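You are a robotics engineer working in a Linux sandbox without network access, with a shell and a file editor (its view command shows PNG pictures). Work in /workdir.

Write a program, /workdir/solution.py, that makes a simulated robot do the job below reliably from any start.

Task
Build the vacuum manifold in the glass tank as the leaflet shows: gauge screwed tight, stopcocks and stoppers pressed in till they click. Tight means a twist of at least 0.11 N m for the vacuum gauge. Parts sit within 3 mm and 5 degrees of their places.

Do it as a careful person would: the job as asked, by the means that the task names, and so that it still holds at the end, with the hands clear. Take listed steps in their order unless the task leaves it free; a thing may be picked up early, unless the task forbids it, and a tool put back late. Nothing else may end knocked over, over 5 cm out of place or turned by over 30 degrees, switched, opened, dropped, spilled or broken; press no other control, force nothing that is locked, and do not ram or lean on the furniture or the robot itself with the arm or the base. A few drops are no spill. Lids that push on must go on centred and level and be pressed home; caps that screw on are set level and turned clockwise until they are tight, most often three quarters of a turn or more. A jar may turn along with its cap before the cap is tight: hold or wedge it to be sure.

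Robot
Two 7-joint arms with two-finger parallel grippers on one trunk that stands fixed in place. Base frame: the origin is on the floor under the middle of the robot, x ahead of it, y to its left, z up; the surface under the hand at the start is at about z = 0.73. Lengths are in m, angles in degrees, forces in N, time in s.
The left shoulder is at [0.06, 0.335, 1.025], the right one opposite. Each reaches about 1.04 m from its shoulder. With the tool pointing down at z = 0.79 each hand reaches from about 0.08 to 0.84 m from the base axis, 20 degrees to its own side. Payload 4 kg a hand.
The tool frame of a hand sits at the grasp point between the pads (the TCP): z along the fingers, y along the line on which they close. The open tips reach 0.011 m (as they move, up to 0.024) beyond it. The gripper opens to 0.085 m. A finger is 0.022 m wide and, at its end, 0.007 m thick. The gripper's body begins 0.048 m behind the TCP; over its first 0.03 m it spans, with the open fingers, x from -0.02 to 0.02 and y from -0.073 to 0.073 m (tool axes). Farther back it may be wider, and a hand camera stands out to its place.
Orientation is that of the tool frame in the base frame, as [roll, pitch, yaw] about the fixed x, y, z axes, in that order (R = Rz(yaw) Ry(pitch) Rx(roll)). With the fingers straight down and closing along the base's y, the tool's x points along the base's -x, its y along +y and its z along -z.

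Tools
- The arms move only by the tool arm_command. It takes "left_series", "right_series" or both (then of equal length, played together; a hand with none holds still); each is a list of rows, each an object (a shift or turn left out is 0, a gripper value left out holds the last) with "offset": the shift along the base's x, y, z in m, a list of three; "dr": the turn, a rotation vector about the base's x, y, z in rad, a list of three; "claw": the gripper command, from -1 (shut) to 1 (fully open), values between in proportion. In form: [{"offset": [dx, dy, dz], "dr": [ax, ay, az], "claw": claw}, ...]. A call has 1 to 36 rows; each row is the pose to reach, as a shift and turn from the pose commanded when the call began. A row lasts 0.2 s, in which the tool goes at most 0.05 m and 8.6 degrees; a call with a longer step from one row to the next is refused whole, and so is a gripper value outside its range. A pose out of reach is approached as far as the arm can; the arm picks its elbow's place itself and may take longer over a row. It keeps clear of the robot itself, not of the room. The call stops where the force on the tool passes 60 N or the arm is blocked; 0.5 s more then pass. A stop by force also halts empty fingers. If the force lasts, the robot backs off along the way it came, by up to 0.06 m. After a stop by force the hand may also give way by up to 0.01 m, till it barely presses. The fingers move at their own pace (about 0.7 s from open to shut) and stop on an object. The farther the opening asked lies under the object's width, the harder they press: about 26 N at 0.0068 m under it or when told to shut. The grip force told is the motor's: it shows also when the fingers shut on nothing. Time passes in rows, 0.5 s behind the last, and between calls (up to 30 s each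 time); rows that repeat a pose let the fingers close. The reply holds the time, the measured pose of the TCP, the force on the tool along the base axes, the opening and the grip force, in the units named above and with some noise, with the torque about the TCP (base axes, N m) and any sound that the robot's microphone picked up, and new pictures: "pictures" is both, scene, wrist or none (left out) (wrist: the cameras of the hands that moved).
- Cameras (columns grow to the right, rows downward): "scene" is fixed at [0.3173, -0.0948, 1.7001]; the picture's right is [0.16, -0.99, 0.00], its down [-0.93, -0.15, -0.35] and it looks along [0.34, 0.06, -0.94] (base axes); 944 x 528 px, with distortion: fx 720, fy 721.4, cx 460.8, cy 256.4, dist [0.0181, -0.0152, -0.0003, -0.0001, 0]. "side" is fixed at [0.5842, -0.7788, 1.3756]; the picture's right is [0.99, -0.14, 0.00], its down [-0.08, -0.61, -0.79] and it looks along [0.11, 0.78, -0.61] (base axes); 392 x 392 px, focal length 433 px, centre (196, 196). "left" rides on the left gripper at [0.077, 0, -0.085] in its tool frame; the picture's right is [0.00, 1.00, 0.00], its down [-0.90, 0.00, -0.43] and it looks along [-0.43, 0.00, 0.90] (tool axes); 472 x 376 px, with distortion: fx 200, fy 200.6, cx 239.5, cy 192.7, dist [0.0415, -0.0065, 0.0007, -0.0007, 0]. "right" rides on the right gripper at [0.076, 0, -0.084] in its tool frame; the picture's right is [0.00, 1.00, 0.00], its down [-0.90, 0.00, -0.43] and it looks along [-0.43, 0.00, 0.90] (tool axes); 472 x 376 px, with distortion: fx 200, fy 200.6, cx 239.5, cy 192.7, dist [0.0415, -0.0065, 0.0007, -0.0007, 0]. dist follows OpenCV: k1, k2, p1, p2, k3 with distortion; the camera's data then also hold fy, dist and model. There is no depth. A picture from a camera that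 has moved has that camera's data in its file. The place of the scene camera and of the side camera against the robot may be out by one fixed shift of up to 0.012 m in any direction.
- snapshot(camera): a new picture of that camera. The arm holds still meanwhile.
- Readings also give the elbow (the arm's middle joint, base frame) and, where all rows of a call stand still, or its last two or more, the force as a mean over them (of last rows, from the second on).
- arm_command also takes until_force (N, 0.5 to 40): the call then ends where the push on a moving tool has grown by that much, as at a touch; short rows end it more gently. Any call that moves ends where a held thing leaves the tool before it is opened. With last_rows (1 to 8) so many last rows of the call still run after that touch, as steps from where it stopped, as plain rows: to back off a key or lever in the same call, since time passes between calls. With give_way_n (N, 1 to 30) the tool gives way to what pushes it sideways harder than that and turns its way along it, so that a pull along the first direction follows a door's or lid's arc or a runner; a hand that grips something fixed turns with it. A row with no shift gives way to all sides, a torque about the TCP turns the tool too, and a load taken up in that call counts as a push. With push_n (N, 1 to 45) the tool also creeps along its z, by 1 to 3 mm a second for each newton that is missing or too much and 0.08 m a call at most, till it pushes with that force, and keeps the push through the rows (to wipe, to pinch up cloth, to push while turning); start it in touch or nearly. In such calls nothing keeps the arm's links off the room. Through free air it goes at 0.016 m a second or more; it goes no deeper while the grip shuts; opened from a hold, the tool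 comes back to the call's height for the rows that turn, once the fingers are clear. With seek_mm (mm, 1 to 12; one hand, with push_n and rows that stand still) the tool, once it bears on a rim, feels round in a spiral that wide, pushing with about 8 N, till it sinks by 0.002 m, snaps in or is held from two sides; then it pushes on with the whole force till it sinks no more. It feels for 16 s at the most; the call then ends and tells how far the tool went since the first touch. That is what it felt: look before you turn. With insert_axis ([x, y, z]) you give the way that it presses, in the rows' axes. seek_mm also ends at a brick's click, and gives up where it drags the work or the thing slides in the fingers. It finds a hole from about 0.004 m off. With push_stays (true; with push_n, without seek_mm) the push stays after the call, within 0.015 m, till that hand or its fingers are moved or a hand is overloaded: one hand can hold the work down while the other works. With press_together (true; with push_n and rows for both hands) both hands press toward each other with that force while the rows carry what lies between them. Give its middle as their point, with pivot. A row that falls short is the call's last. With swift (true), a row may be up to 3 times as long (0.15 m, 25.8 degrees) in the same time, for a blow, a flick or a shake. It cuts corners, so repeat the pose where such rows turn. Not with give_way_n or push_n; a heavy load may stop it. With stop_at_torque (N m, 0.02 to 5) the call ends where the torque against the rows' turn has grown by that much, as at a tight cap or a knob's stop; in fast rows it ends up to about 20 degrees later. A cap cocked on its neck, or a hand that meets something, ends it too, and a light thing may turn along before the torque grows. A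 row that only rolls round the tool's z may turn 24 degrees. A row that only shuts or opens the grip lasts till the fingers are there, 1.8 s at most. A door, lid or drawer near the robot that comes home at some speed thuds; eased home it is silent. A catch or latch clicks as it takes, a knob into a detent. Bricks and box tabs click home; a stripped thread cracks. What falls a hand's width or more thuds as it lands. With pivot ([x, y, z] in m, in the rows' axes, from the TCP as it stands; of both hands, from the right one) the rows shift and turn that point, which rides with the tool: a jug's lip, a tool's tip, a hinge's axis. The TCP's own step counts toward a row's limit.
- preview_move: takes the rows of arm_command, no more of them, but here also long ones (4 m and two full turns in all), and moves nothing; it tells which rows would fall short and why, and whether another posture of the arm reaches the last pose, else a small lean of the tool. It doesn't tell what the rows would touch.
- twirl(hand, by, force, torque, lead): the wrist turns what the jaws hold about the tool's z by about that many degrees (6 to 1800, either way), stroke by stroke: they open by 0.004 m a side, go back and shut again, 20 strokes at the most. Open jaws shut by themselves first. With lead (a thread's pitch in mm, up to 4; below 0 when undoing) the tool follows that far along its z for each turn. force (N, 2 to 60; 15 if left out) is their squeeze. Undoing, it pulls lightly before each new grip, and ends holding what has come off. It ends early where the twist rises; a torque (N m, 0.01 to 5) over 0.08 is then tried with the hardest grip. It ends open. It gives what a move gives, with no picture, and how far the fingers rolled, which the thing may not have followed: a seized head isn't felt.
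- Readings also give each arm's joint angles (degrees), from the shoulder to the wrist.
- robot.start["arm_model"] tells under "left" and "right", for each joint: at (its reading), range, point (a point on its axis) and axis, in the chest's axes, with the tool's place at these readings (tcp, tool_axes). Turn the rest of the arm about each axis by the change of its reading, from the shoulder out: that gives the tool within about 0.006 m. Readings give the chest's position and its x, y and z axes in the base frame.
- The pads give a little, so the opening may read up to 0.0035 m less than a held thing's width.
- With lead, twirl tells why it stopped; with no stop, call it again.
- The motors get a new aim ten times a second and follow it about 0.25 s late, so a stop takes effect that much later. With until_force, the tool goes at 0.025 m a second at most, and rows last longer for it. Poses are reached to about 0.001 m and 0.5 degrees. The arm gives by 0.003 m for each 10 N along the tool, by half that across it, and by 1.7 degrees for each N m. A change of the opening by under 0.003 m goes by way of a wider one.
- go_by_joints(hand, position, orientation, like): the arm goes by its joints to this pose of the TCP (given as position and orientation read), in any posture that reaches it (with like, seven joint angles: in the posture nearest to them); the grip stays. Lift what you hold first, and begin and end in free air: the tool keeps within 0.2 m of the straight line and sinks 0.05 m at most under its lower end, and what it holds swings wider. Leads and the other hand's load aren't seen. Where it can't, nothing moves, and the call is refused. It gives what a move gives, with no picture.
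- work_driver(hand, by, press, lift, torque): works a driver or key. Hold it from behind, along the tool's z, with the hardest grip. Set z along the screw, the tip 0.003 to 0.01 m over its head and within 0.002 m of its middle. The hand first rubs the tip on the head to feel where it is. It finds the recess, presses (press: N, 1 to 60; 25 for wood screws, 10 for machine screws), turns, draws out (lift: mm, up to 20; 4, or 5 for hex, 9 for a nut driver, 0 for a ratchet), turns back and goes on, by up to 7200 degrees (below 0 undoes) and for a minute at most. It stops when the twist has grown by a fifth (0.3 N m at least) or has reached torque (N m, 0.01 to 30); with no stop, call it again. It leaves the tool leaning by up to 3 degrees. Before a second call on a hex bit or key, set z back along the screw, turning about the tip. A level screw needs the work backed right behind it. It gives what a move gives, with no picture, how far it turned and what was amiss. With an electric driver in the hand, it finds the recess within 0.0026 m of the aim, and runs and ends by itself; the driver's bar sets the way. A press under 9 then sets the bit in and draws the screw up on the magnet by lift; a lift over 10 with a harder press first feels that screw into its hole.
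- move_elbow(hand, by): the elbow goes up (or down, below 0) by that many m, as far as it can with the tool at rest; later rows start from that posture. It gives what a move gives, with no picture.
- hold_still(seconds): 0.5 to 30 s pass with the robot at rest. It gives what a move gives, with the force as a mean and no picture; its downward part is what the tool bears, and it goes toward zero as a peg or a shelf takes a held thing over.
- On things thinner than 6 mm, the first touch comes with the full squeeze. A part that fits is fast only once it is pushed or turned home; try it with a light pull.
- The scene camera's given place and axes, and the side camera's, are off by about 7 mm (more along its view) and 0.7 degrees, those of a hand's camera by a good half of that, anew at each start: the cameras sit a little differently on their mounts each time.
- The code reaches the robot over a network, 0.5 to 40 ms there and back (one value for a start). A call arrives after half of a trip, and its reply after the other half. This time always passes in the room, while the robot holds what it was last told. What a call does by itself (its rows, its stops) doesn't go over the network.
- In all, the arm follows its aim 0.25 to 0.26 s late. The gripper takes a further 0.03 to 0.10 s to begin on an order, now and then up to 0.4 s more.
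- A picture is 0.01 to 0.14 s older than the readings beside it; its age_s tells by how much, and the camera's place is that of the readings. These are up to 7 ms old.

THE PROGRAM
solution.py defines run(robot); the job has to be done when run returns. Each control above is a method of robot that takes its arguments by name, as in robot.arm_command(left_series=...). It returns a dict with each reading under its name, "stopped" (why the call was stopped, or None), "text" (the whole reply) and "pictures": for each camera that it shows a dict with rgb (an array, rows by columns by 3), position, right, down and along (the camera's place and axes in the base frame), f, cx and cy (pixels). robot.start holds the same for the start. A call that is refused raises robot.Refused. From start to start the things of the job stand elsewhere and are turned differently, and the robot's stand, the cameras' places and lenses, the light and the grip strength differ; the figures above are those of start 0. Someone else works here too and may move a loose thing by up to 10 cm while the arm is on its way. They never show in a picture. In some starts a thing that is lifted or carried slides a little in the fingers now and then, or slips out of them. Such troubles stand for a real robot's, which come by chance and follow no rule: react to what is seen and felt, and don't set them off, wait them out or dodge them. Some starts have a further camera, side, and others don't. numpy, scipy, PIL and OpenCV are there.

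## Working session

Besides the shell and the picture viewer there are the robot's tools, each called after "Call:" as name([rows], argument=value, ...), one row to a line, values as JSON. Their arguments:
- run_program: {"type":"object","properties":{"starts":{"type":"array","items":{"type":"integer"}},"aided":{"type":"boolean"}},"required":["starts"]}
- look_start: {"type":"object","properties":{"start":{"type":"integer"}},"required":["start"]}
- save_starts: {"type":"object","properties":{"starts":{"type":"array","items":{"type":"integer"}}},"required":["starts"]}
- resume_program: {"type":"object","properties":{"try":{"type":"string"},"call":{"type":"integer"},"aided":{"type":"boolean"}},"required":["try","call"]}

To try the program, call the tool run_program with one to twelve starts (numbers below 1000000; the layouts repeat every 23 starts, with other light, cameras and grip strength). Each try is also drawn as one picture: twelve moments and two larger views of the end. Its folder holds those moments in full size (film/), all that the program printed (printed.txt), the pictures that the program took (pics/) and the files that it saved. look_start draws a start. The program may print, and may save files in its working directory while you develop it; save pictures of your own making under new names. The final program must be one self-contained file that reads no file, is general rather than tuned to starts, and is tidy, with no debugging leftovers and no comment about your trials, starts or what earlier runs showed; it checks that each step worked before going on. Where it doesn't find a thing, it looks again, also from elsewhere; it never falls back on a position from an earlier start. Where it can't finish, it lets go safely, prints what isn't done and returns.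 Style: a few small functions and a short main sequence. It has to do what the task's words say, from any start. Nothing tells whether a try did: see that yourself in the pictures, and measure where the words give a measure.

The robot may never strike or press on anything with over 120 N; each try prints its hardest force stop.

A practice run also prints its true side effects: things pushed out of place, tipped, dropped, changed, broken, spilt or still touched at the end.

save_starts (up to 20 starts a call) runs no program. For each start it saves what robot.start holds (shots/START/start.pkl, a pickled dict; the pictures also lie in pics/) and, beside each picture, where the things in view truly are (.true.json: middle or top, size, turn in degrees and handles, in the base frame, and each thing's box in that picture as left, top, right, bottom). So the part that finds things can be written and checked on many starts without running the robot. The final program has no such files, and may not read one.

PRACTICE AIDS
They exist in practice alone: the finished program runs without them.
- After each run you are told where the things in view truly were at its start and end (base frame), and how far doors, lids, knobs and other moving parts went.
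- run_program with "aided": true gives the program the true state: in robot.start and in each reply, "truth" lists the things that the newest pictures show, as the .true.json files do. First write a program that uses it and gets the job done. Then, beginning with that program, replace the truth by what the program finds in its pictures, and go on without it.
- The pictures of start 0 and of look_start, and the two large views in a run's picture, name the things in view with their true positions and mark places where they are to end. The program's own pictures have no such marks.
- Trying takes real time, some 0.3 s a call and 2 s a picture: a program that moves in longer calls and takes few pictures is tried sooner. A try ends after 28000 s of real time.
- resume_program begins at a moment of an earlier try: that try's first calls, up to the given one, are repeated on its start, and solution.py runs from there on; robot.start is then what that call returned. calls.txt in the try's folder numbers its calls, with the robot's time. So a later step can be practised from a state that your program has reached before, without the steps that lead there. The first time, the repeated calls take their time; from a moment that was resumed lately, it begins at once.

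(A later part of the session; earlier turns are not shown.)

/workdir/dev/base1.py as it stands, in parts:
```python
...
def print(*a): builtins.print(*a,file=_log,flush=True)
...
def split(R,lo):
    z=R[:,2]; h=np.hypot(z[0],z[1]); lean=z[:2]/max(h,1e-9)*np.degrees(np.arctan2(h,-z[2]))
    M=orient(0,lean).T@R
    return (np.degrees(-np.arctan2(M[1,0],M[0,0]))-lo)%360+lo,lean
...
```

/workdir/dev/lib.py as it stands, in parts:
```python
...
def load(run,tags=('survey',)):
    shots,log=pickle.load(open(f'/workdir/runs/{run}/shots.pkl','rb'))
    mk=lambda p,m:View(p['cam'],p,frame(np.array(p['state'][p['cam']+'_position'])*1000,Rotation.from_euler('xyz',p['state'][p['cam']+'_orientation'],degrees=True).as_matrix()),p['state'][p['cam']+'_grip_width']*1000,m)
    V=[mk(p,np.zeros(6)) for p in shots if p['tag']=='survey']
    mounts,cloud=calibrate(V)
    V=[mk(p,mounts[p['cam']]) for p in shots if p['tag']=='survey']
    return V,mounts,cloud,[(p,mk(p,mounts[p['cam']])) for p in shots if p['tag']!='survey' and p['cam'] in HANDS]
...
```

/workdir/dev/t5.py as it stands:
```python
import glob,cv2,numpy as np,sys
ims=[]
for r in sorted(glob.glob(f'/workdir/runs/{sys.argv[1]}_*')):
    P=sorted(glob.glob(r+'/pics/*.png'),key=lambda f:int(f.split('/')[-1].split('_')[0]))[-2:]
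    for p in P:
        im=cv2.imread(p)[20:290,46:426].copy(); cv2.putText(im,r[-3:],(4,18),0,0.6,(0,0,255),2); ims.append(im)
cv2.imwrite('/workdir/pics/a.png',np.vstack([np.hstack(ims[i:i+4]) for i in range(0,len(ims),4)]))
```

Call:
run_program(starts=[196,197,198,199,200,201,202,203,204,205])

```text
start 196: the program ran to its end; ended at 1110 s after 716 calls; force stops 0; side effects: none; picture: runs/060_start196/film.png
truly, at the start (base frame, m): manifold tank middle [0.633, 0.034, 0.778], turned 85.0 degrees; collecting rack middle [0.522, 0.273, 0.77], turned 91.0 degrees; tank gasket middle [0.52, 0.027, 0.735], turned -90.0 degrees; manifold cover middle [0.524, -0.256, 0.739], turned -59.0 degrees; collecting tube middle [0.652, 0.306, 0.771], turned -90.0 degrees; orange cartridge middle [0.588, 0.232, 0.765], turned 91.0 degrees; collecting tube middle [0.652, 0.27, 0.771], turned -90.0 degrees; green cartridge middle [0.835, 0.284, 0.765], turned 32.0 degrees; collecting tube middle [0.652, 0.234, 0.771], turned -90.0 degrees; purple cartridge middle [0.455, 0.278, 0.765], turned -41.0 degrees; collecting tube middle [0.652, 0.198, 0.771], turned -90.0 degrees; yellow cartridge middle [0.739, 0.148, 0.765], turned 12.0 degrees; vacuum gauge middle [0.841, -0.236, 0.75], turned -1.0 degrees; stopcock middle [0.728, -0.086, 0.746], turned -135.0 degrees; cartridge stopper middle [0.454, -0.044, 0.739], turned 119.0 degrees; stopcock middle [0.461, 0.027, 0.746], turned -167.0 degrees
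truly, at the end (base frame, m): manifold tank middle [0.633, 0.034, 0.778], turned 85.0 degrees; collecting rack middle [0.633, 0.033, 0.782], turned 85.0 degrees; tank gasket middle [0.633, 0.035, 0.825], turned -95.0 degrees; manifold cover middle [0.632, 0.035, 0.835], turned 85.0 degrees; collecting tube middle [0.629, -0.007, 0.783], turned -40.0 degrees; orange cartridge middle [0.625, -0.038, 0.893], turned 175.0 degrees; collecting tube middle [0.637, 0.073, 0.783], turned -5.0 degrees; green cartridge middle [0.629, -0.005, 0.893], turned -48.0 degrees; collecting tube middle [0.64, 0.106, 0.783], turned -94.0 degrees; purple cartridge middle [0.636, 0.075, 0.893], turned -60.0 degrees; collecting tube middle [0.627, -0.04, 0.783], turned -123.0 degrees; yellow cartridge middle [0.638, 0.108, 0.893], turned 97.0 degrees; vacuum gauge middle [0.632, 0.035, 0.856], turned -49.0 degrees; stopcock middle [0.642, 0.107, 0.852], turned 83.0 degrees; cartridge stopper middle [0.629, -0.005, 0.931], turned -157.0 degrees; stopcock middle [0.628, -0.038, 0.852], turned 85.0 degrees

start 197: the program ran to its end; ended at 985 s after 637 calls; force stops 0; side effects: none; picture: runs/060_start197/film.png
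truly, at the start (base frame, m): manifold tank middle [0.63, 0.008, 0.778], turned -94.0 degrees; collecting rack middle [0.511, 0.249, 0.77], turned -90.0 degrees; tank gasket middle [0.51, 0.043, 0.735], turned -91.0 degrees; manifold cover middle [0.52, -0.195, 0.739], turned -90.0 degrees; collecting tube middle [0.662, 0.323, 0.771], turned -88.0 degrees; orange cartridge middle [0.76, 0.161, 0.765], turned -25.0 degrees; collecting tube middle [0.663, 0.287, 0.771], turned -88.0 degrees; green cartridge middle [0.581, 0.278, 0.765], turned -155.0 degrees; collecting tube middle [0.665, 0.251, 0.771], turned -88.0 degrees; purple cartridge middle [0.459, 0.211, 0.765], turned 115.0 degrees; collecting tube middle [0.666, 0.215, 0.771], turned -88.0 degrees; yellow cartridge middle [0.619, 0.16, 0.765], turned 26.0 degrees; vacuum gauge middle [0.749, 0.032, 0.75], turned -24.0 degrees; stopcock middle [0.826, -0.272, 0.746], turned 20.0 degrees; cartridge stopper middle [0.437, 0.057, 0.739], turned 68.0 degrees; stopcock middle [0.728, -0.032, 0.746], turned -155.0 degrees
truly, at the end (base frame, m): manifold tank middle [0.63, 0.008, 0.778], turned -94.0 degrees; collecting rack middle [0.632, 0.008, 0.782], turned 86.0 degrees; tank gasket middle [0.63, 0.008, 0.825], turned -94.0 degrees; manifold cover middle [0.629, 0.009, 0.835], turned 86.0 degrees; collecting tube middle [0.626, -0.065, 0.783], turned 86.0 degrees; orange cartridge middle [0.635, 0.082, 0.893], turned -90.0 degrees; collecting tube middle [0.638, 0.081, 0.783], turned -93.0 degrees; green cartridge middle [0.632, 0.049, 0.893], turned -114.0 degrees; collecting tube middle [0.63, -0.032, 0.783], turned 175.0 degrees; purple cartridge middle [0.627, -0.031, 0.893], turned -130.0 degrees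; collecting tube middle [0.634, 0.048, 0.783], turned -5.0 degrees; yellow cartridge middle [0.624, -0.064, 0.893], turned 36.0 degrees; vacuum gauge middle [0.629, 0.009, 0.856], turned -88.0 degrees; stopcock middle [0.621, -0.064, 0.852], turned -94.0 degrees; cartridge stopper middle [0.635, 0.082, 0.931], turned -176.0 degrees; stopcock middle [0.624, -0.031, 0.852], turned -96.0 degrees

start 198: the program ran to its end; ended at 1166 s after 706 calls; force stops 0; side effects: none; picture: runs/060_start198/film.png
truly, at the start (base frame, m): manifold tank middle [0.656, -0.022, 0.778], turned -90.0 degrees; collecting rack middle [0.488, 0.203, 0.77], turned -86.0 degrees; tank gasket middle [0.52, -0.023, 0.735], turned -90.0 degrees; manifold cover middle [0.543, -0.305, 0.739], turned -114.0 degrees; collecting tube middle [0.668, 0.239, 0.771], turned -91.0 degrees; orange cartridge middle [0.604, 0.136, 0.765], turned 143.0 degrees; collecting tube middle [0.667, 0.203, 0.771], turned -91.0 degrees; green cartridge middle [0.561, 0.127, 0.765], turned -36.0 degrees; collecting tube middle [0.666, 0.167, 0.771], turned -91.0 degrees; purple cartridge middle [0.752, 0.006, 0.765], turned 99.0 degrees; collecting tube middle [0.665, 0.131, 0.771], turned -91.0 degrees; yellow cartridge middle [0.576, 0.031, 0.765], turned -145.0 degrees; vacuum gauge middle [0.803, -0.318, 0.75], turned -107.0 degrees; stopcock middle [0.78, -0.265, 0.746], turned 28.0 degrees; cartridge stopper middle [0.46, -0.133, 0.739], turned 64.0 degrees; stopcock middle [0.765, -0.214, 0.736], turned 66.0 degrees
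truly, at the end (base frame, m): manifold tank middle [0.656, -0.022, 0.778], turned -90.0 degrees; collecting rack middle [0.657, -0.021, 0.782], turned 90.0 degrees; tank gasket middle [0.655, -0.021, 0.825], turned 90.0 degrees; manifold cover middle [0.655, -0.021, 0.835], turned 89.0 degrees; collecting tube middle [0.657, -0.094, 0.783], turned 89.0 degrees; orange cartridge middle [0.657, 0.052, 0.893], turned 82.0 degrees; collecting tube middle [0.658, 0.053, 0.783], turned 89.0 degrees; green cartridge middle [0.656, 0.019, 0.893], turned 23.0 degrees; collecting tube middle [0.657, 0.019, 0.783], turned -180.0 degrees; purple cartridge middle [0.655, -0.061, 0.893], turned 7.0 degrees; collecting tube middle [0.656, -0.061, 0.783], turned 0.0 degrees; yellow cartridge middle [0.654, -0.094, 0.893], turned 124.0 degrees; vacuum gauge middle [0.655, -0.021, 0.856], turned -60.0 degrees; stopcock middle [0.652, -0.061, 0.852], turned -91.0 degrees; cartridge stopper middle [0.656, 0.019, 0.931], turned 77.0 degrees; stopcock middle [0.652, -0.094, 0.852], turned -90.0 degrees

start 199: the program ran to its end; ended at 1018 s after 643 calls; force stops 0; side effects: none; picture: runs/060_start199/film.png
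truly, at the start (base frame, m): manifold tank middle [0.661, 0.074, 0.778], turned -90.0 degrees; collecting rack middle [0.516, 0.37, 0.77], turned 171.0 degrees; tank gasket middle [0.52, 0.077, 0.735], turned -90.0 degrees; manifold cover middle [0.53, -0.176, 0.739], turned -113.0 degrees; collecting tube middle [0.652, 0.356, 0.771], turned -90.0 degrees; orange cartridge middle [0.752, 0.196, 0.765], turned 148.0 degrees; collecting tube middle [0.652, 0.32, 0.771], turned -90.0 degrees; green cartridge middle [0.535, 0.205, 0.765], turned 140.0 degrees; collecting tube middle [0.652, 0.284, 0.771], turned -90.0 degrees; purple cartridge middle [0.569, -0.046, 0.765], turned 95.0 degrees; collecting tube middle [0.652, 0.248, 0.771], turned -90.0 degrees; yellow cartridge middle [0.564, 0.294, 0.765], turned 146.0 degrees; vacuum gauge middle [0.75, -0.076, 0.75], turned -149.0 degrees; stopcock middle [0.653, -0.065, 0.746], turned -67.0 degrees; cartridge stopper middle [0.579, -0.007, 0.739], turned 13.0 degrees; stopcock middle [0.462, 0.095, 0.746], turned -140.0 degrees
truly, at the end (base frame, m): manifold tank middle [0.661, 0.074, 0.778], turned -90.0 degrees; collecting rack middle [0.66, 0.076, 0.782], turned -90.0 degrees; tank gasket middle [0.66, 0.074, 0.825], turned 90.0 degrees; manifold cover middle [0.661, 0.073, 0.835], turned -90.0 degrees; collecting tube middle [0.66, 0.035, 0.783], turned 179.0 degrees; orange cartridge middle [0.661, 0.146, 0.893], turned -133.0 degrees; collecting tube middle [0.66, 0.116, 0.783], turned 0.0 degrees; green cartridge middle [0.661, 0.113, 0.893], turned -174.0 degrees; collecting tube middle [0.66, 0.002, 0.783], turned 90.0 degrees; purple cartridge middle [0.661, 0.033, 0.893], turned -160.0 degrees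; collecting tube middle [0.659, 0.149, 0.783], turned -89.0 degrees; yellow cartridge middle [0.661, 0.0, 0.893], turned -153.0 degrees; vacuum gauge middle [0.661, 0.073, 0.856], turned -134.0 degrees; stopcock middle [0.658, 0.0, 0.852], turned -91.0 degrees; cartridge stopper middle [0.661, 0.033, 0.931], turned 13.0 degrees; stopcock middle [0.658, 0.146, 0.852], turned -88.0 degrees

start 200: the program ran to its end; ended at 2112 s after 1403 calls; force stops 0; side effects: vm cartridge2 on the floor; picture: runs/060_start200/film.png
truly, at the start (base frame, m): manifold tank middle [0.661, 0.062, 0.778], turned -85.0 degrees; collecting rack middle [0.524, 0.286, 0.77], turned 81.0 degrees; tank gasket middle [0.538, 0.076, 0.735], turned -82.0 degrees; manifold cover middle [0.504, -0.155, 0.739], turned -95.0 degrees; collecting tube middle [0.637, 0.337, 0.771], turned -95.0 degrees; orange cartridge middle [0.757, 0.11, 0.765], turned 37.0 degrees; collecting tube middle [0.634, 0.301, 0.771], turned -95.0 degrees; green cartridge middle [0.763, 0.356, 0.765], turned 127.0 degrees; collecting tube middle [0.631, 0.265, 0.771], turned -95.0 degrees; purple cartridge middle [0.457, 0.328, 0.765], turned -98.0 degrees; collecting tube middle [0.628, 0.229, 0.771], turned -95.0 degrees; yellow cartridge middle [0.455, 0.145, 0.765], turned -75.0 degrees; vacuum gauge middle [0.855, -0.196, 0.75], turned 177.0 degrees; stopcock middle [0.584, -0.141, 0.746], turned 138.0 degrees; cartridge stopper middle [0.46, 0.019, 0.739], turned -93.0 degrees; stopcock middle [0.46, -0.019, 0.746], turned -63.0 degrees
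truly, at the end (base frame, m): manifold tank middle [0.661, 0.062, 0.778], turned -85.0 degrees; collecting rack middle [0.66, 0.062, 0.782], turned -85.0 degrees; tank gasket middle [0.661, 0.062, 0.825], turned -86.0 degrees; manifold cover middle [0.661, 0.062, 0.835], turned -86.0 degrees; collecting tube middle [0.664, 0.021, 0.783], turned -175.0 degrees; orange cartridge middle [0.656, 0.135, 0.893], turned -18.0 degrees; collecting tube middle [0.666, -0.011, 0.783], turned 74.0 degrees; green cartridge middle [0.658, 0.102, 0.893], turned -168.0 degrees; collecting tube middle [0.657, 0.101, 0.783], turned 169.0 degrees; purple cartridge middle [0.173, 0.342, 0.009], turned -170.0 degrees; collecting tube middle [0.654, 0.134, 0.783], turned -85.0 degrees; yellow cartridge middle [0.455, 0.145, 0.765], turned -75.0 degrees; vacuum gauge middle [0.661, 0.062, 0.856], turned 151.0 degrees; stopcock middle [0.655, 0.101, 0.852], turned -87.0 degrees; cartridge stopper middle [0.46, 0.019, 0.739], turned -93.0 degrees; stopcock middle [0.653, 0.134, 0.852], turned -84.0 degrees
Not finished: no purple was found. Not done: purple, yellow, stopper, stopper, stopper, stopper

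start 201: the program ran to its end; ended at 1022 s after 643 calls; force stops 0; side effects: none; picture: runs/060_start201/film.png
truly, at the start (base frame, m): manifold tank middle [0.657, 0.04, 0.778], turned -94.0 degrees; collecting rack middle [0.553, 0.236, 0.77], turned -90.0 degrees; tank gasket middle [0.52, 0.027, 0.735], turned -90.0 degrees; manifold cover middle [0.524, -0.226, 0.739], turned 132.0 degrees; collecting tube middle [0.652, 0.306, 0.771], turned -90.0 degrees; orange cartridge middle [0.626, 0.349, 0.765], turned 104.0 degrees; collecting tube middle [0.652, 0.27, 0.771], turned -90.0 degrees; green cartridge middle [0.754, 0.277, 0.765], turned -97.0 degrees; collecting tube middle [0.652, 0.234, 0.771], turned -90.0 degrees; purple cartridge middle [0.844, 0.291, 0.765], turned 49.0 degrees; collecting tube middle [0.652, 0.198, 0.771], turned -90.0 degrees; yellow cartridge middle [0.497, 0.247, 0.765], turned 122.0 degrees; vacuum gauge middle [0.786, -0.233, 0.75], turned 107.0 degrees; stopcock middle [0.589, -0.106, 0.746], turned 67.0 degrees; cartridge stopper middle [0.564, 0.007, 0.739], turned -34.0 degrees; stopcock middle [0.761, -0.145, 0.746], turned 140.0 degrees
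truly, at the end (base frame, m): manifold tank middle [0.657, 0.04, 0.778], turned -94.0 degrees; collecting rack middle [0.658, 0.041, 0.782], turned 86.0 degrees; tank gasket middle [0.657, 0.04, 0.825], turned -94.0 degrees; manifold cover middle [0.657, 0.04, 0.835], turned 87.0 degrees; collecting tube middle [0.655, 0.001, 0.783], turned 176.0 degrees; orange cartridge middle [0.661, 0.113, 0.893], turned 71.0 degrees; collecting tube middle [0.66, 0.081, 0.783], turned -4.0 degrees; green cartridge middle [0.659, 0.08, 0.893], turned -40.0 degrees; collecting tube middle [0.652, -0.032, 0.783], turned 86.0 degrees; purple cartridge middle [0.655, 0.001, 0.893], turned 1.0 degrees; collecting tube middle [0.663, 0.114, 0.783], turned 85.0 degrees; yellow cartridge middle [0.652, -0.033, 0.893], turned -167.0 degrees; vacuum gauge middle [0.657, 0.04, 0.856], turned 105.0 degrees; stopcock middle [0.656, 0.08, 0.852], turned -94.0 degrees; cartridge stopper middle [0.655, 0.001, 0.931], turned -37.0 degrees; stopcock middle [0.65, -0.032, 0.852], turned -94.0 degrees

start 202: the program ran to its end; ended at 1126 s after 693 calls; force stops 0; side effects: none; picture: runs/060_start202/film.png
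truly, at the start (base frame, m): manifold tank middle [0.667, 0.011, 0.778], turned -90.0 degrees; collecting rack middle [0.519, 0.235, 0.77], turned -106.0 degrees; tank gasket middle [0.511, 0.035, 0.735], turned -90.0 degrees; manifold cover middle [0.495, -0.238, 0.739], turned -110.0 degrees; collecting tube middle [0.644, 0.27, 0.771], turned -71.0 degrees; orange cartridge middle [0.723, 0.361, 0.765], turned 91.0 degrees; collecting tube middle [0.655, 0.236, 0.771], turned -71.0 degrees; green cartridge middle [0.434, 0.215, 0.765], turned -116.0 degrees; collecting tube middle [0.667, 0.202, 0.771], turned -71.0 degrees; purple cartridge middle [0.84, 0.329, 0.765], turned -73.0 degrees; collecting tube middle [0.679, 0.168, 0.771], turned -71.0 degrees; yellow cartridge middle [0.547, 0.353, 0.765], turned 107.0 degrees; vacuum gauge middle [0.736, -0.285, 0.75], turned 3.0 degrees; stopcock middle [0.487, -0.103, 0.746], turned -62.0 degrees; cartridge stopper middle [0.598, -0.239, 0.739], turned 178.0 degrees; stopcock middle [0.451, -0.013, 0.746], turned -99.0 degrees
truly, at the end (base frame, m): manifold tank middle [0.667, 0.011, 0.778], turned -90.0 degrees; collecting rack middle [0.668, 0.012, 0.782], turned 91.0 degrees; tank gasket middle [0.667, 0.011, 0.825], turned 90.0 degrees; manifold cover middle [0.666, 0.01, 0.835], turned -90.0 degrees; collecting tube middle [0.667, 0.053, 0.783], turned -112.0 degrees; orange cartridge middle [0.665, 0.084, 0.893], turned 31.0 degrees; collecting tube middle [0.667, 0.085, 0.783], turned 90.0 degrees; green cartridge middle [0.666, 0.05, 0.893], turned -71.0 degrees; collecting tube middle [0.669, -0.061, 0.783], turned -90.0 degrees; purple cartridge middle [0.666, -0.029, 0.893], turned -88.0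 degrees; collecting tube middle [0.669, -0.027, 0.783], turned 0.0 degrees; yellow cartridge middle [0.666, -0.063, 0.893], turned -28.0 degrees; vacuum gauge middle [0.666, 0.01, 0.856], turned 78.0 degrees; stopcock middle [0.663, 0.083, 0.852], turned -89.0 degrees; cartridge stopper middle [0.666, -0.029, 0.931], turned -152.0 degrees; stopcock middle [0.663, 0.05, 0.852], turned -89.0 degrees

start 203: the program ran to its end; ended at 1380 s after 839 calls; force stops 0; side effects: none; picture: runs/060_start203/film.png
truly, at the start (base frame, m): manifold tank middle [0.655, 0.027, 0.778], turned -90.0 degrees; collecting rack middle [0.508, 0.236, 0.77], turned -176.0 degrees; tank gasket middle [0.546, 0.034, 0.735], turned -86.0 degrees; manifold cover middle [0.516, -0.193, 0.739], turned -89.0 degrees; collecting tube middle [0.652, 0.306, 0.771], turned -90.0 degrees; orange cartridge middle [0.828, 0.282, 0.765], turned 22.0 degrees; collecting tube middle [0.652, 0.27, 0.771], turned -90.0 degrees; green cartridge middle [0.776, 0.33, 0.765], turned 91.0 degrees; collecting tube middle [0.652, 0.234, 0.771], turned -90.0 degrees; purple cartridge middle [0.741, 0.133, 0.739], turned -166.0 degrees; collecting tube middle [0.652, 0.198, 0.771], turned -90.0 degrees; yellow cartridge middle [0.751, 0.077, 0.765], turned -98.0 degrees; vacuum gauge middle [0.557, -0.009, 0.75], turned -102.0 degrees; stopcock middle [0.731, -0.017, 0.746], turned -80.0 degrees; cartridge stopper middle [0.583, -0.162, 0.739], turned 20.0 degrees; stopcock middle [0.71, 0.118, 0.74], turned -76.0 degrees
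truly, at the end (base frame, m): manifold tank middle [0.655, 0.027, 0.778], turned -90.0 degrees; collecting rack middle [0.656, 0.026, 0.782], turned 90.0 degrees; tank gasket middle [0.654, 0.027, 0.825], turned 90.0 degrees; manifold cover middle [0.654, 0.027, 0.835], turned 90.0 degrees; collecting tube middle [0.657, -0.014, 0.783], turned 180.0 degrees; orange cartridge middle [0.654, 0.099, 0.893], turned -23.0 degrees; collecting tube middle [0.657, 0.066, 0.783], turned 0.0 degrees; green cartridge middle [0.654, 0.066, 0.893], turned 17.0 degrees; collecting tube middle [0.657, -0.047, 0.783], turned 112.0 degrees; purple cartridge middle [0.655, -0.013, 0.893], turned -157.0 degrees; collecting tube middle [0.656, 0.1, 0.783], turned -90.0 degrees; yellow cartridge middle [0.655, -0.046, 0.893], turned -142.0 degrees; vacuum gauge middle [0.654, 0.027, 0.856], turned 108.0 degrees; stopcock middle [0.652, -0.014, 0.852], turned -90.0 degrees; cartridge stopper middle [0.654, 0.066, 0.931], turned -9.0 degrees; stopcock middle [0.652, -0.046, 0.852], turned -92.0 degrees

start 204: the program ran to its end; ended at 1083 s after 654 calls; force stops 0; side effects: none; picture: runs/060_start204/film.png
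truly, at the start (base frame, m): manifold tank middle [0.656, -0.013, 0.778], turned -45.0 degrees; collecting rack middle [0.398, 0.034, 0.77], turned 152.0 degrees; tank gasket middle [0.552, -0.123, 0.735], turned -41.0 degrees; manifold cover middle [0.726, -0.31, 0.739], turned 151.0 degrees; collecting tube middle [0.457, 0.182, 0.771], turned -45.0 degrees; orange cartridge middle [0.443, 0.216, 0.765], turned 61.0 degrees; collecting tube middle [0.482, 0.157, 0.771], turned -45.0 degrees; green cartridge middle [0.672, 0.114, 0.765], turned 83.0 degrees; collecting tube middle [0.508, 0.132, 0.771], turned -45.0 degrees; purple cartridge middle [0.431, 0.118, 0.765], turned 52.0 degrees; collecting tube middle [0.533, 0.106, 0.771], turned -45.0 degrees; yellow cartridge middle [0.593, 0.27, 0.765], turned -98.0 degrees; vacuum gauge middle [0.625, -0.115, 0.75], turned -159.0 degrees; stopcock middle [0.951, -0.085, 0.746], turned 28.0 degrees; cartridge stopper middle [0.479, 0.073, 0.739], turned 133.0 degrees; stopcock middle [0.71, 0.086, 0.746], turned -147.0 degrees
truly, at the end (base frame, m): manifold tank middle [0.656, -0.013, 0.778], turned -45.0 degrees; collecting rack middle [0.657, -0.013, 0.782], turned 135.0 degrees; tank gasket middle [0.657, -0.013, 0.825], turned 135.0 degrees; manifold cover middle [0.657, -0.013, 0.835], turned -45.0 degrees; collecting tube middle [0.686, -0.041, 0.783], turned 67.0 degrees; orange cartridge middle [0.605, 0.039, 0.893], turned -164.0 degrees; collecting tube middle [0.628, 0.015, 0.783], turned -156.0 degrees; green cartridge middle [0.628, 0.015, 0.893], turned -172.0 degrees; collecting tube middle [0.709, -0.065, 0.783], turned 136.0 degrees; purple cartridge middle [0.685, -0.041, 0.893], turned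 22.0 degrees; collecting tube middle [0.605, 0.038, 0.783], turned -45.0 degrees; yellow cartridge middle [0.708, -0.064, 0.893], turned -98.0 degrees; vacuum gauge middle [0.657, -0.013, 0.856], turned 156.0 degrees; stopcock middle [0.707, -0.066, 0.852], turned -45.0 degrees; cartridge stopper middle [0.605, 0.039, 0.931], turned -93.0 degrees; stopcock middle [0.627, 0.013, 0.852], turned -44.0 degrees

start 205: the program ran to its end; ended at 1090 s after 641 calls; force stops 0; side effects: none; picture: runs/060_start205/film.png
truly, at the start (base frame, m): manifold tank middle [0.652, 0.117, 0.778], turned -90.0 degrees; collecting rack middle [0.513, 0.414, 0.77], turned 13.0 degrees; tank gasket middle [0.511, 0.111, 0.735], turned -89.0 degrees; manifold cover middle [0.512, -0.098, 0.739], turned -88.0 degrees; collecting tube middle [0.652, 0.406, 0.771], turned -90.0 degrees; orange cartridge middle [0.749, -0.002, 0.765], turned 89.0 degrees; collecting tube middle [0.652, 0.37, 0.771], turned -90.0 degrees; green cartridge middle [0.727, 0.182, 0.765], turned 79.0 degrees; collecting tube middle [0.652, 0.334, 0.771], turned -90.0 degrees; purple cartridge middle [0.51, 0.261, 0.765], turned 148.0 degrees; collecting tube middle [0.652, 0.298, 0.771], turned -90.0 degrees; yellow cartridge middle [0.792, 0.379, 0.765], turned 46.0 degrees; vacuum gauge middle [0.869, -0.15, 0.75], turned 13.0 degrees; stopcock middle [0.687, -0.207, 0.746], turned -95.0 degrees; cartridge stopper middle [0.504, 0.131, 0.739], turned -2.0 degrees; stopcock middle [0.451, -0.113, 0.746], turned 37.0 degrees
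truly, at the end (base frame, m): manifold tank middle [0.652, 0.117, 0.778], turned -90.0 degrees; collecting rack middle [0.652, 0.116, 0.782], turned 90.0 degrees; tank gasket middle [0.652, 0.117, 0.825], turned -90.0 degrees; manifold cover middle [0.653, 0.117, 0.835], turned -90.0 degrees; collecting tube middle [0.652, 0.076, 0.783], turned -1.0 degrees; orange cartridge middle [0.652, 0.19, 0.893], turned 44.0 degrees; collecting tube middle [0.652, 0.156, 0.783], turned 1.0 degrees; green cartridge middle [0.652, 0.157, 0.893], turned -10.0 degrees; purple cartridge middle [0.653, 0.077, 0.893], turned 118.0 degrees; collecting tube middle [0.652, 0.19, 0.783], turned 90.0 degrees; yellow cartridge middle [0.653, 0.044, 0.893], turned -28.0 degrees; vacuum gauge middle [0.653, 0.117, 0.856], turned 29.0 degrees; stopcock middle [0.65, 0.044, 0.852], turned -91.0 degrees; cartridge stopper middle [0.652, 0.19, 0.931], turned 104.0 degrees; stopcock middle [0.65, 0.157, 0.852], turned -90.0 degrees; cartridge stopper middle [0.653, 0.077, 0.931], turned 20.0 degrees
```

```bash
cd /workdir; cmp solution.py dev/tidy_060.py && echo same; for d in runs/060_start*; do echo "$d: $(cat $d/printed.txt | tr '\n' ' ' | cut -c1-200)"; done; python3 dev/t5.py 060
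```

```text
same
runs/060_start196: 
runs/060_start197: 
runs/060_start198: 
runs/060_start199: 
runs/060_start200: Not finished: no purple was found. Not done: purple, yellow, stopper, stopper, stopper, stopper 
runs/060_start201: 
runs/060_start202: 
runs/060_start203: 
runs/060_start204: 
runs/060_start205: 
```

View /workdir/pics/a.png

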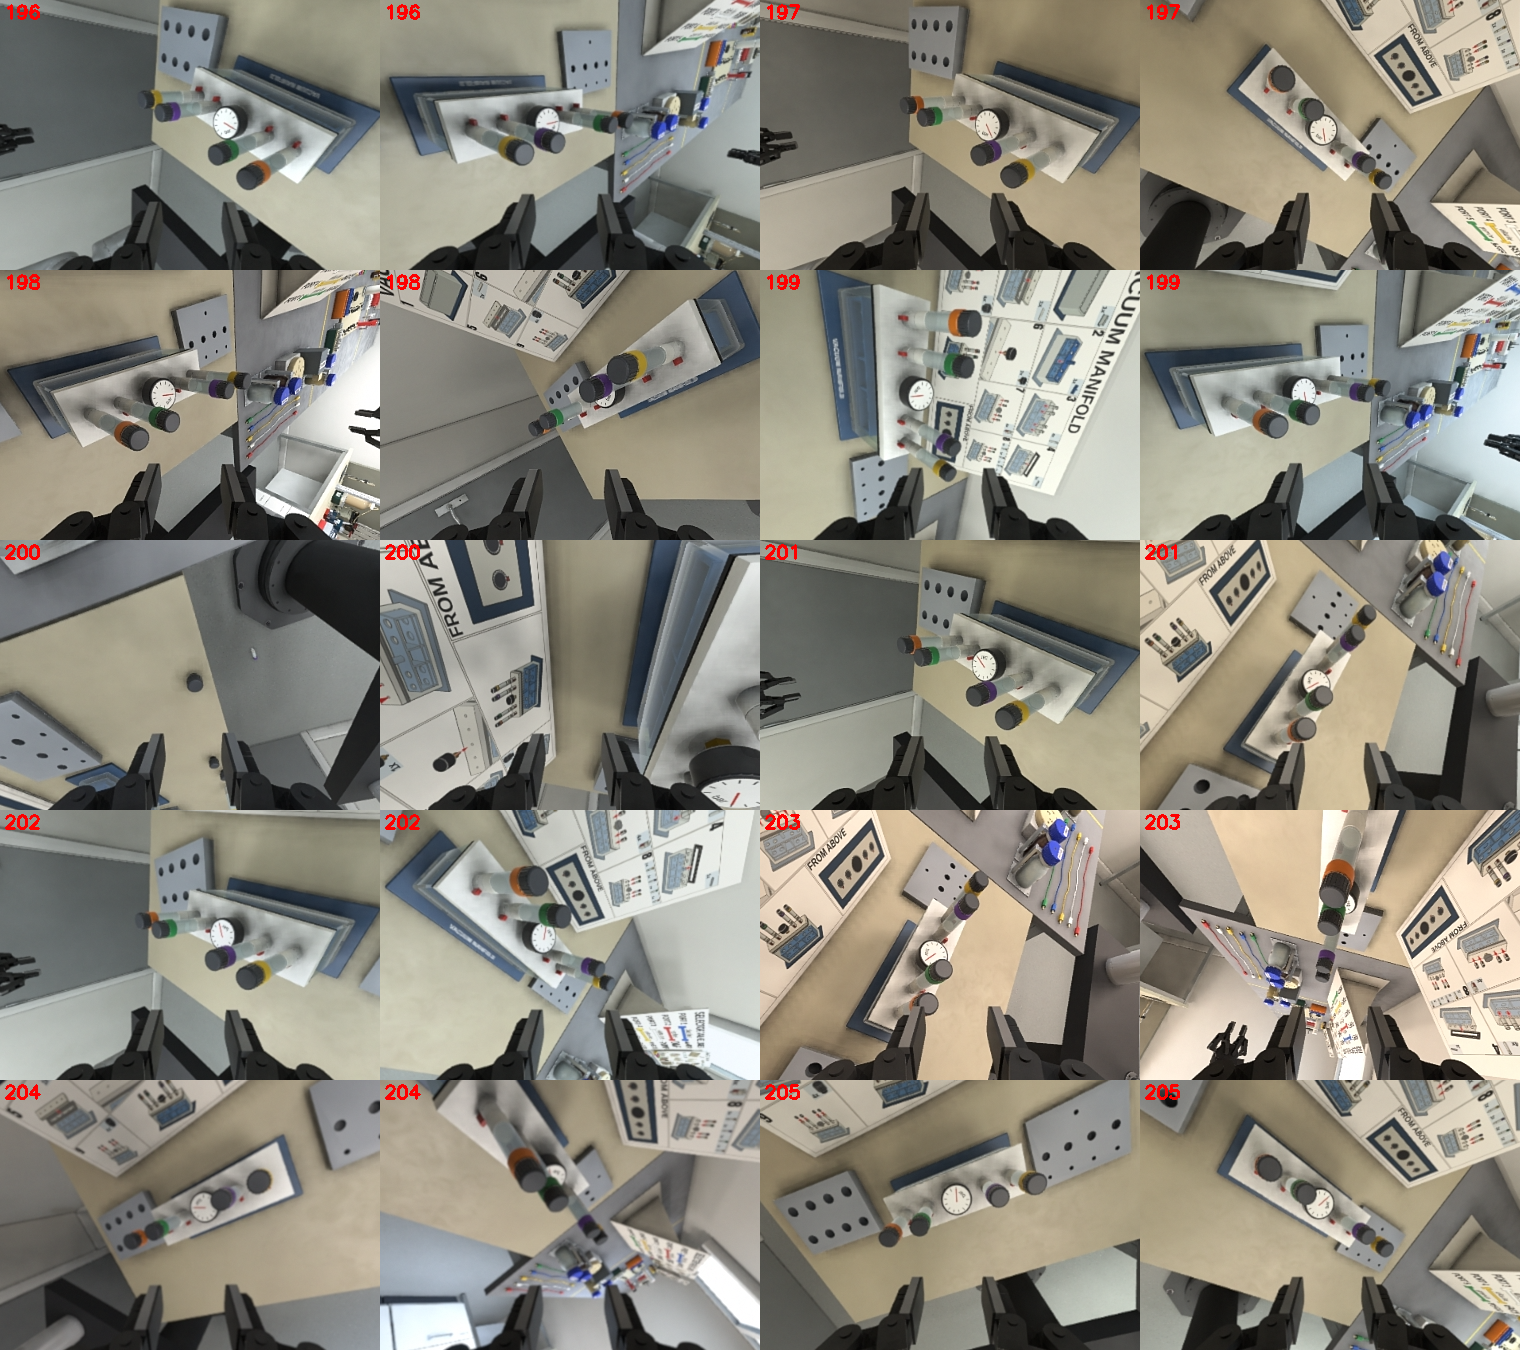

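View /workdir/runs/060_start200/film.png

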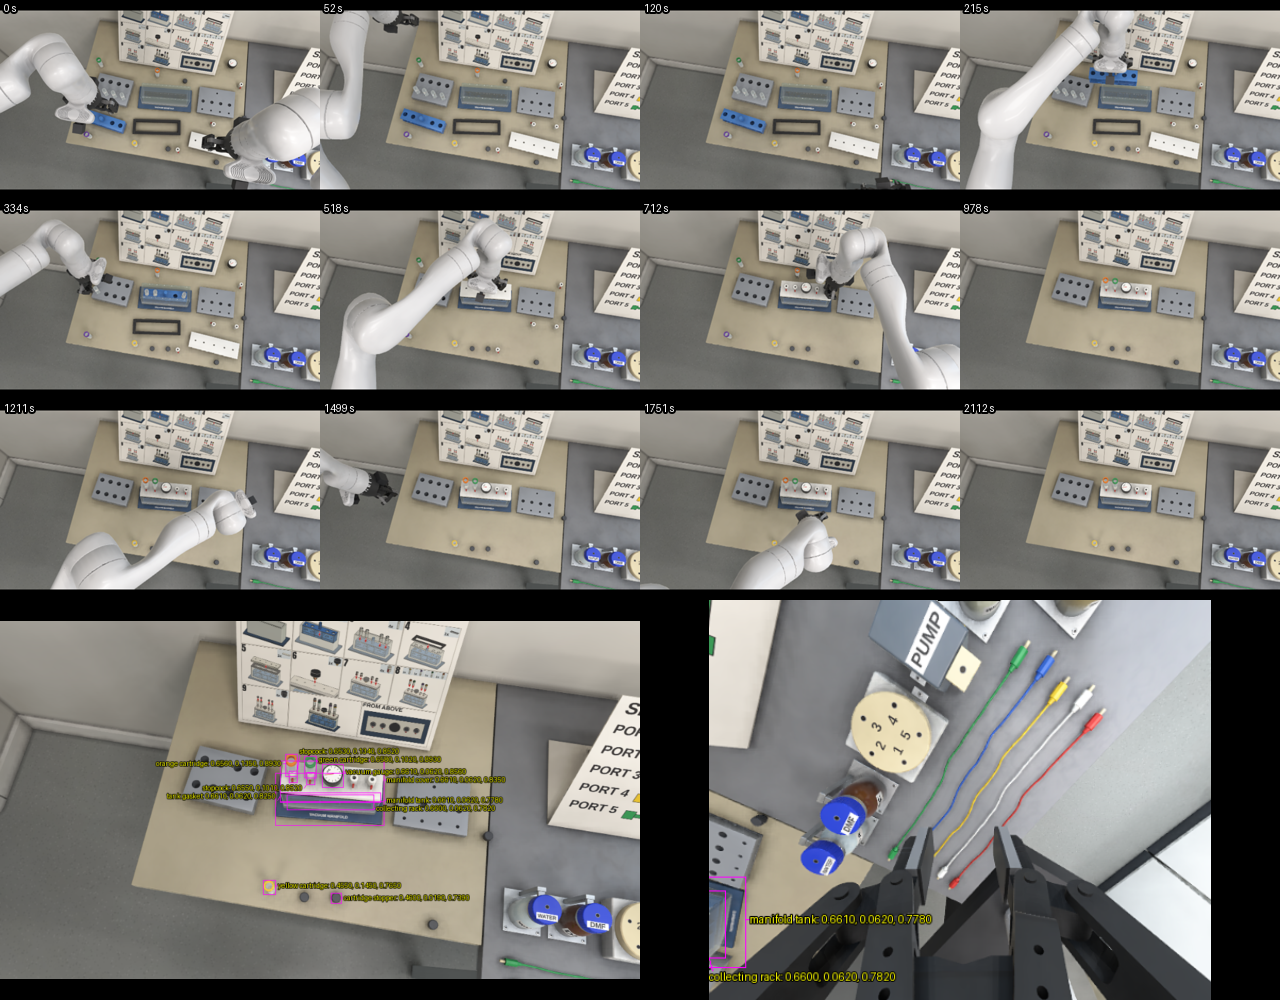

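```bash
cd /workdir; d=runs/060_start200; ls $d; ls $d/pics | wc -l; ls $d/pics | grep png | sed -n '1,3p;$p'; python3 - <<'E'
import glob,json,cv2,numpy as np
d='/workdir/runs/060_start200'
fs=sorted(glob.glob(d+'/pics/*.png'))
snaps=[l.split()[:2] for l in open(d+'/calls.txt') if 'snapshot' in l]
print(len(fs),len(snaps))
for f in fs:
    try: j=json.load(open(f[:-4]+'.json'))
    except Exception as e: print(f,'nojson'); continue
    p=np.array(j['position'])
    if np.hypot(p[0]-.457,p[1]-.328)<.13: print(f.split('/')[-1],p,j.get('time_s'))
print([s for s in snaps if 860<float(s[1])<990])
E
```

```text
calls.txt
film
film.png
pics
printed.txt
solution.py
748
000_left.png
000_right.png
000_scene.png
996_left.png
374 370
000_left.png [0.4379 0.2578 1.0782] None
003_left.png [0.4065 0.2086 1.0347] None
038_left.png [0.5132 0.4078 1.0229] None
1011_left.png [0.4832 0.4346 0.9548] None
1086_left.png [0.3847 0.4276 0.9104] None
1180_right.png [0.4434 0.2238 0.9129] None
1265_left.png [0.5491 0.2531 0.8764] None
1291_right.png [0.3842 0.2286 0.9334] None
1294_right.png [0.4694 0.2269 0.9109] None
1369_left.png [0.5773 0.3473 0.9958] None
1435_left.png [0.4182 0.4249 0.9103] None
1447_left.png [0.3977 0.2744 0.9091] None
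513_left.png [0.4117 0.2833 0.9445] None
522_left.png [0.4707 0.2185 0.9561] None
532_left.png [0.5602 0.3822 0.9464] None
550_left.png [0.5807 0.3482 0.9956] None
605_right.png [0.4981 0.2264 0.9104] None
669_left.png [0.5794 0.3328 0.9922] None
722_left.png [0.5735 0.3386 0.9168] None
728_left.png [0.4509 0.4049 0.9092] None
822_left.png [0.5252 0.3368 0.9862] None
843_left.png [0.5472 0.3377 0.9163] None
860_left.png [0.473  0.4544 0.9173] None
921_left.png [0.4999 0.3929 0.9954] None
947_left.png [0.5414 0.4259 0.9082] None
[['538', '861.6'], ['541', '863.6'], ['544', '865.4'], ['547', '868.4'], ['551', '876.2'], ['554', '878.5'], ['557', '880.2'], ['561', '889.8'], ['564', '892.0'], ['568', '897.3'], ['571', '899.3'], ['574', '904.7'], ['577', '906.9'], ['581', '914.7'], ['584', '917.3'], ['587', '920.5'], ['590', '925.3'], ['593', '927.6'], ['597', '935.9'], ['600', '938.9'], ['604', '948.4'], ['607', '955.0'], ['610', '957.3'], ['613', '959.9'], ['617', '965.2'], ['620', '968.0'], ['623', '969.8'], ['626', '973.4'], ['630', '982.5']]
```

```bash
cd /workdir; d=runs/060_start200; sed -n 468,522p $d/calls.txt | awk '{printf "%s:%s:%s  ",$1,$2,substr($4,1,4)}'; echo; python3 - <<'E'
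import glob,json,cv2,numpy as np
d='/workdir/runs/060_start200'
fs=sorted(glob.glob(d+'/pics/*.png'),key=lambda f:int(f.split('/')[-1].split('_')[0]))
fs=[f for f in fs if 505<=int(f.split('/')[-1].split('_')[0])<=540][:12]
ims=[]
for f in fs:
    im=cv2.imread(f); cv2.putText(im,f.split('/')[-1][:-4],(5,20),0,.7,(0,0,255),2); ims.append(im)
while len(ims)%4: ims.append(ims[0]*0)
cv2.imwrite('/workdir/pics/b.png',np.vstack([np.hstack(ims[i:i+4]) for i in range(0,len(ims),4)]))
E
```

```text
468:776.3:snap  469:777.7:arm_  470:778.6:arm_  471:780.4:arm_  472:781.5:arm_  473:782.6:arm_  474:784.9:arm_  475:785.1:prev  476:787.0:arm_  477:787.0:snap  478:787.2:prev  479:789.9:arm_  480:789.9:snap  481:790.1:prev  482:793.4:arm_  483:793.4:snap  484:793.6:prev  485:795.9:arm_  486:795.9:snap  487:796.1:prev  488:798.0:arm_  489:798.0:snap  490:798.8:prev  491:801.1:arm_  492:801.1:snap  493:801.3:prev  494:802.9:arm_  495:803.0:snap  496:803.2:prev  497:805.5:arm_  498:805.5:snap  499:805.8:prev  500:808.1:arm_  501:808.1:snap  502:808.3:prev  503:811.9:arm_  504:811.9:snap  505:812.1:prev  506:813.8:arm_  507:813.8:snap  508:814.1:prev  509:817.6:arm_  510:817.6:snap  511:817.8:prev  512:821.9:arm_  513:825.8:arm_  514:825.8:snap  515:826.1:prev  516:828.8:arm_  517:833.9:arm_  518:833.9:snap  519:834.2:prev  520:836.2:arm_  521:836.3:snap  522:836.5:prev  
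```

View /workdir/pics/b.png

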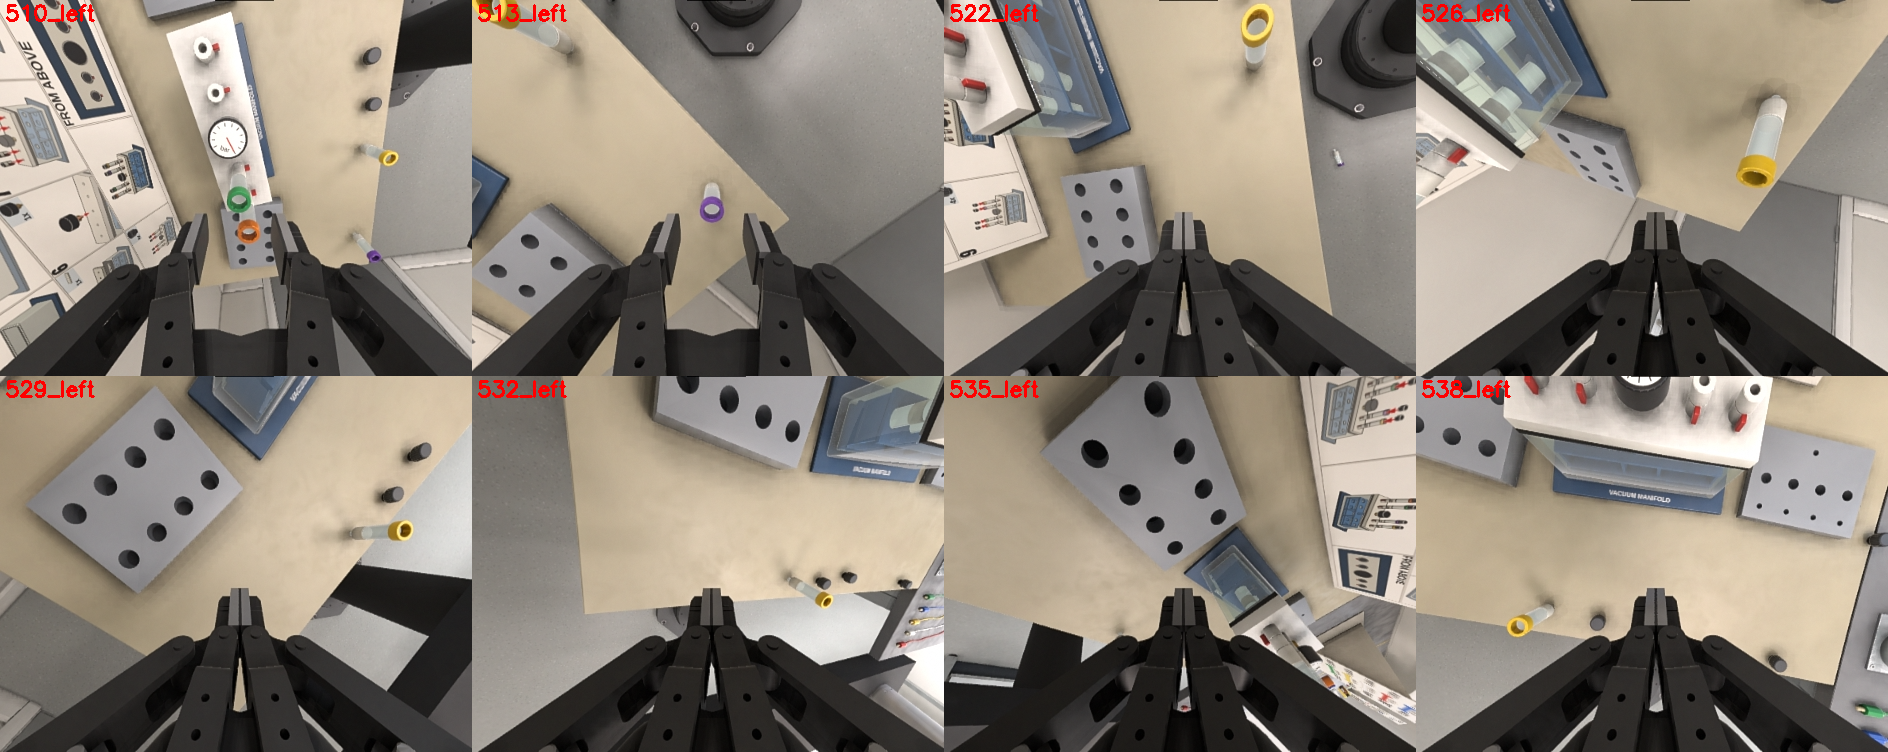

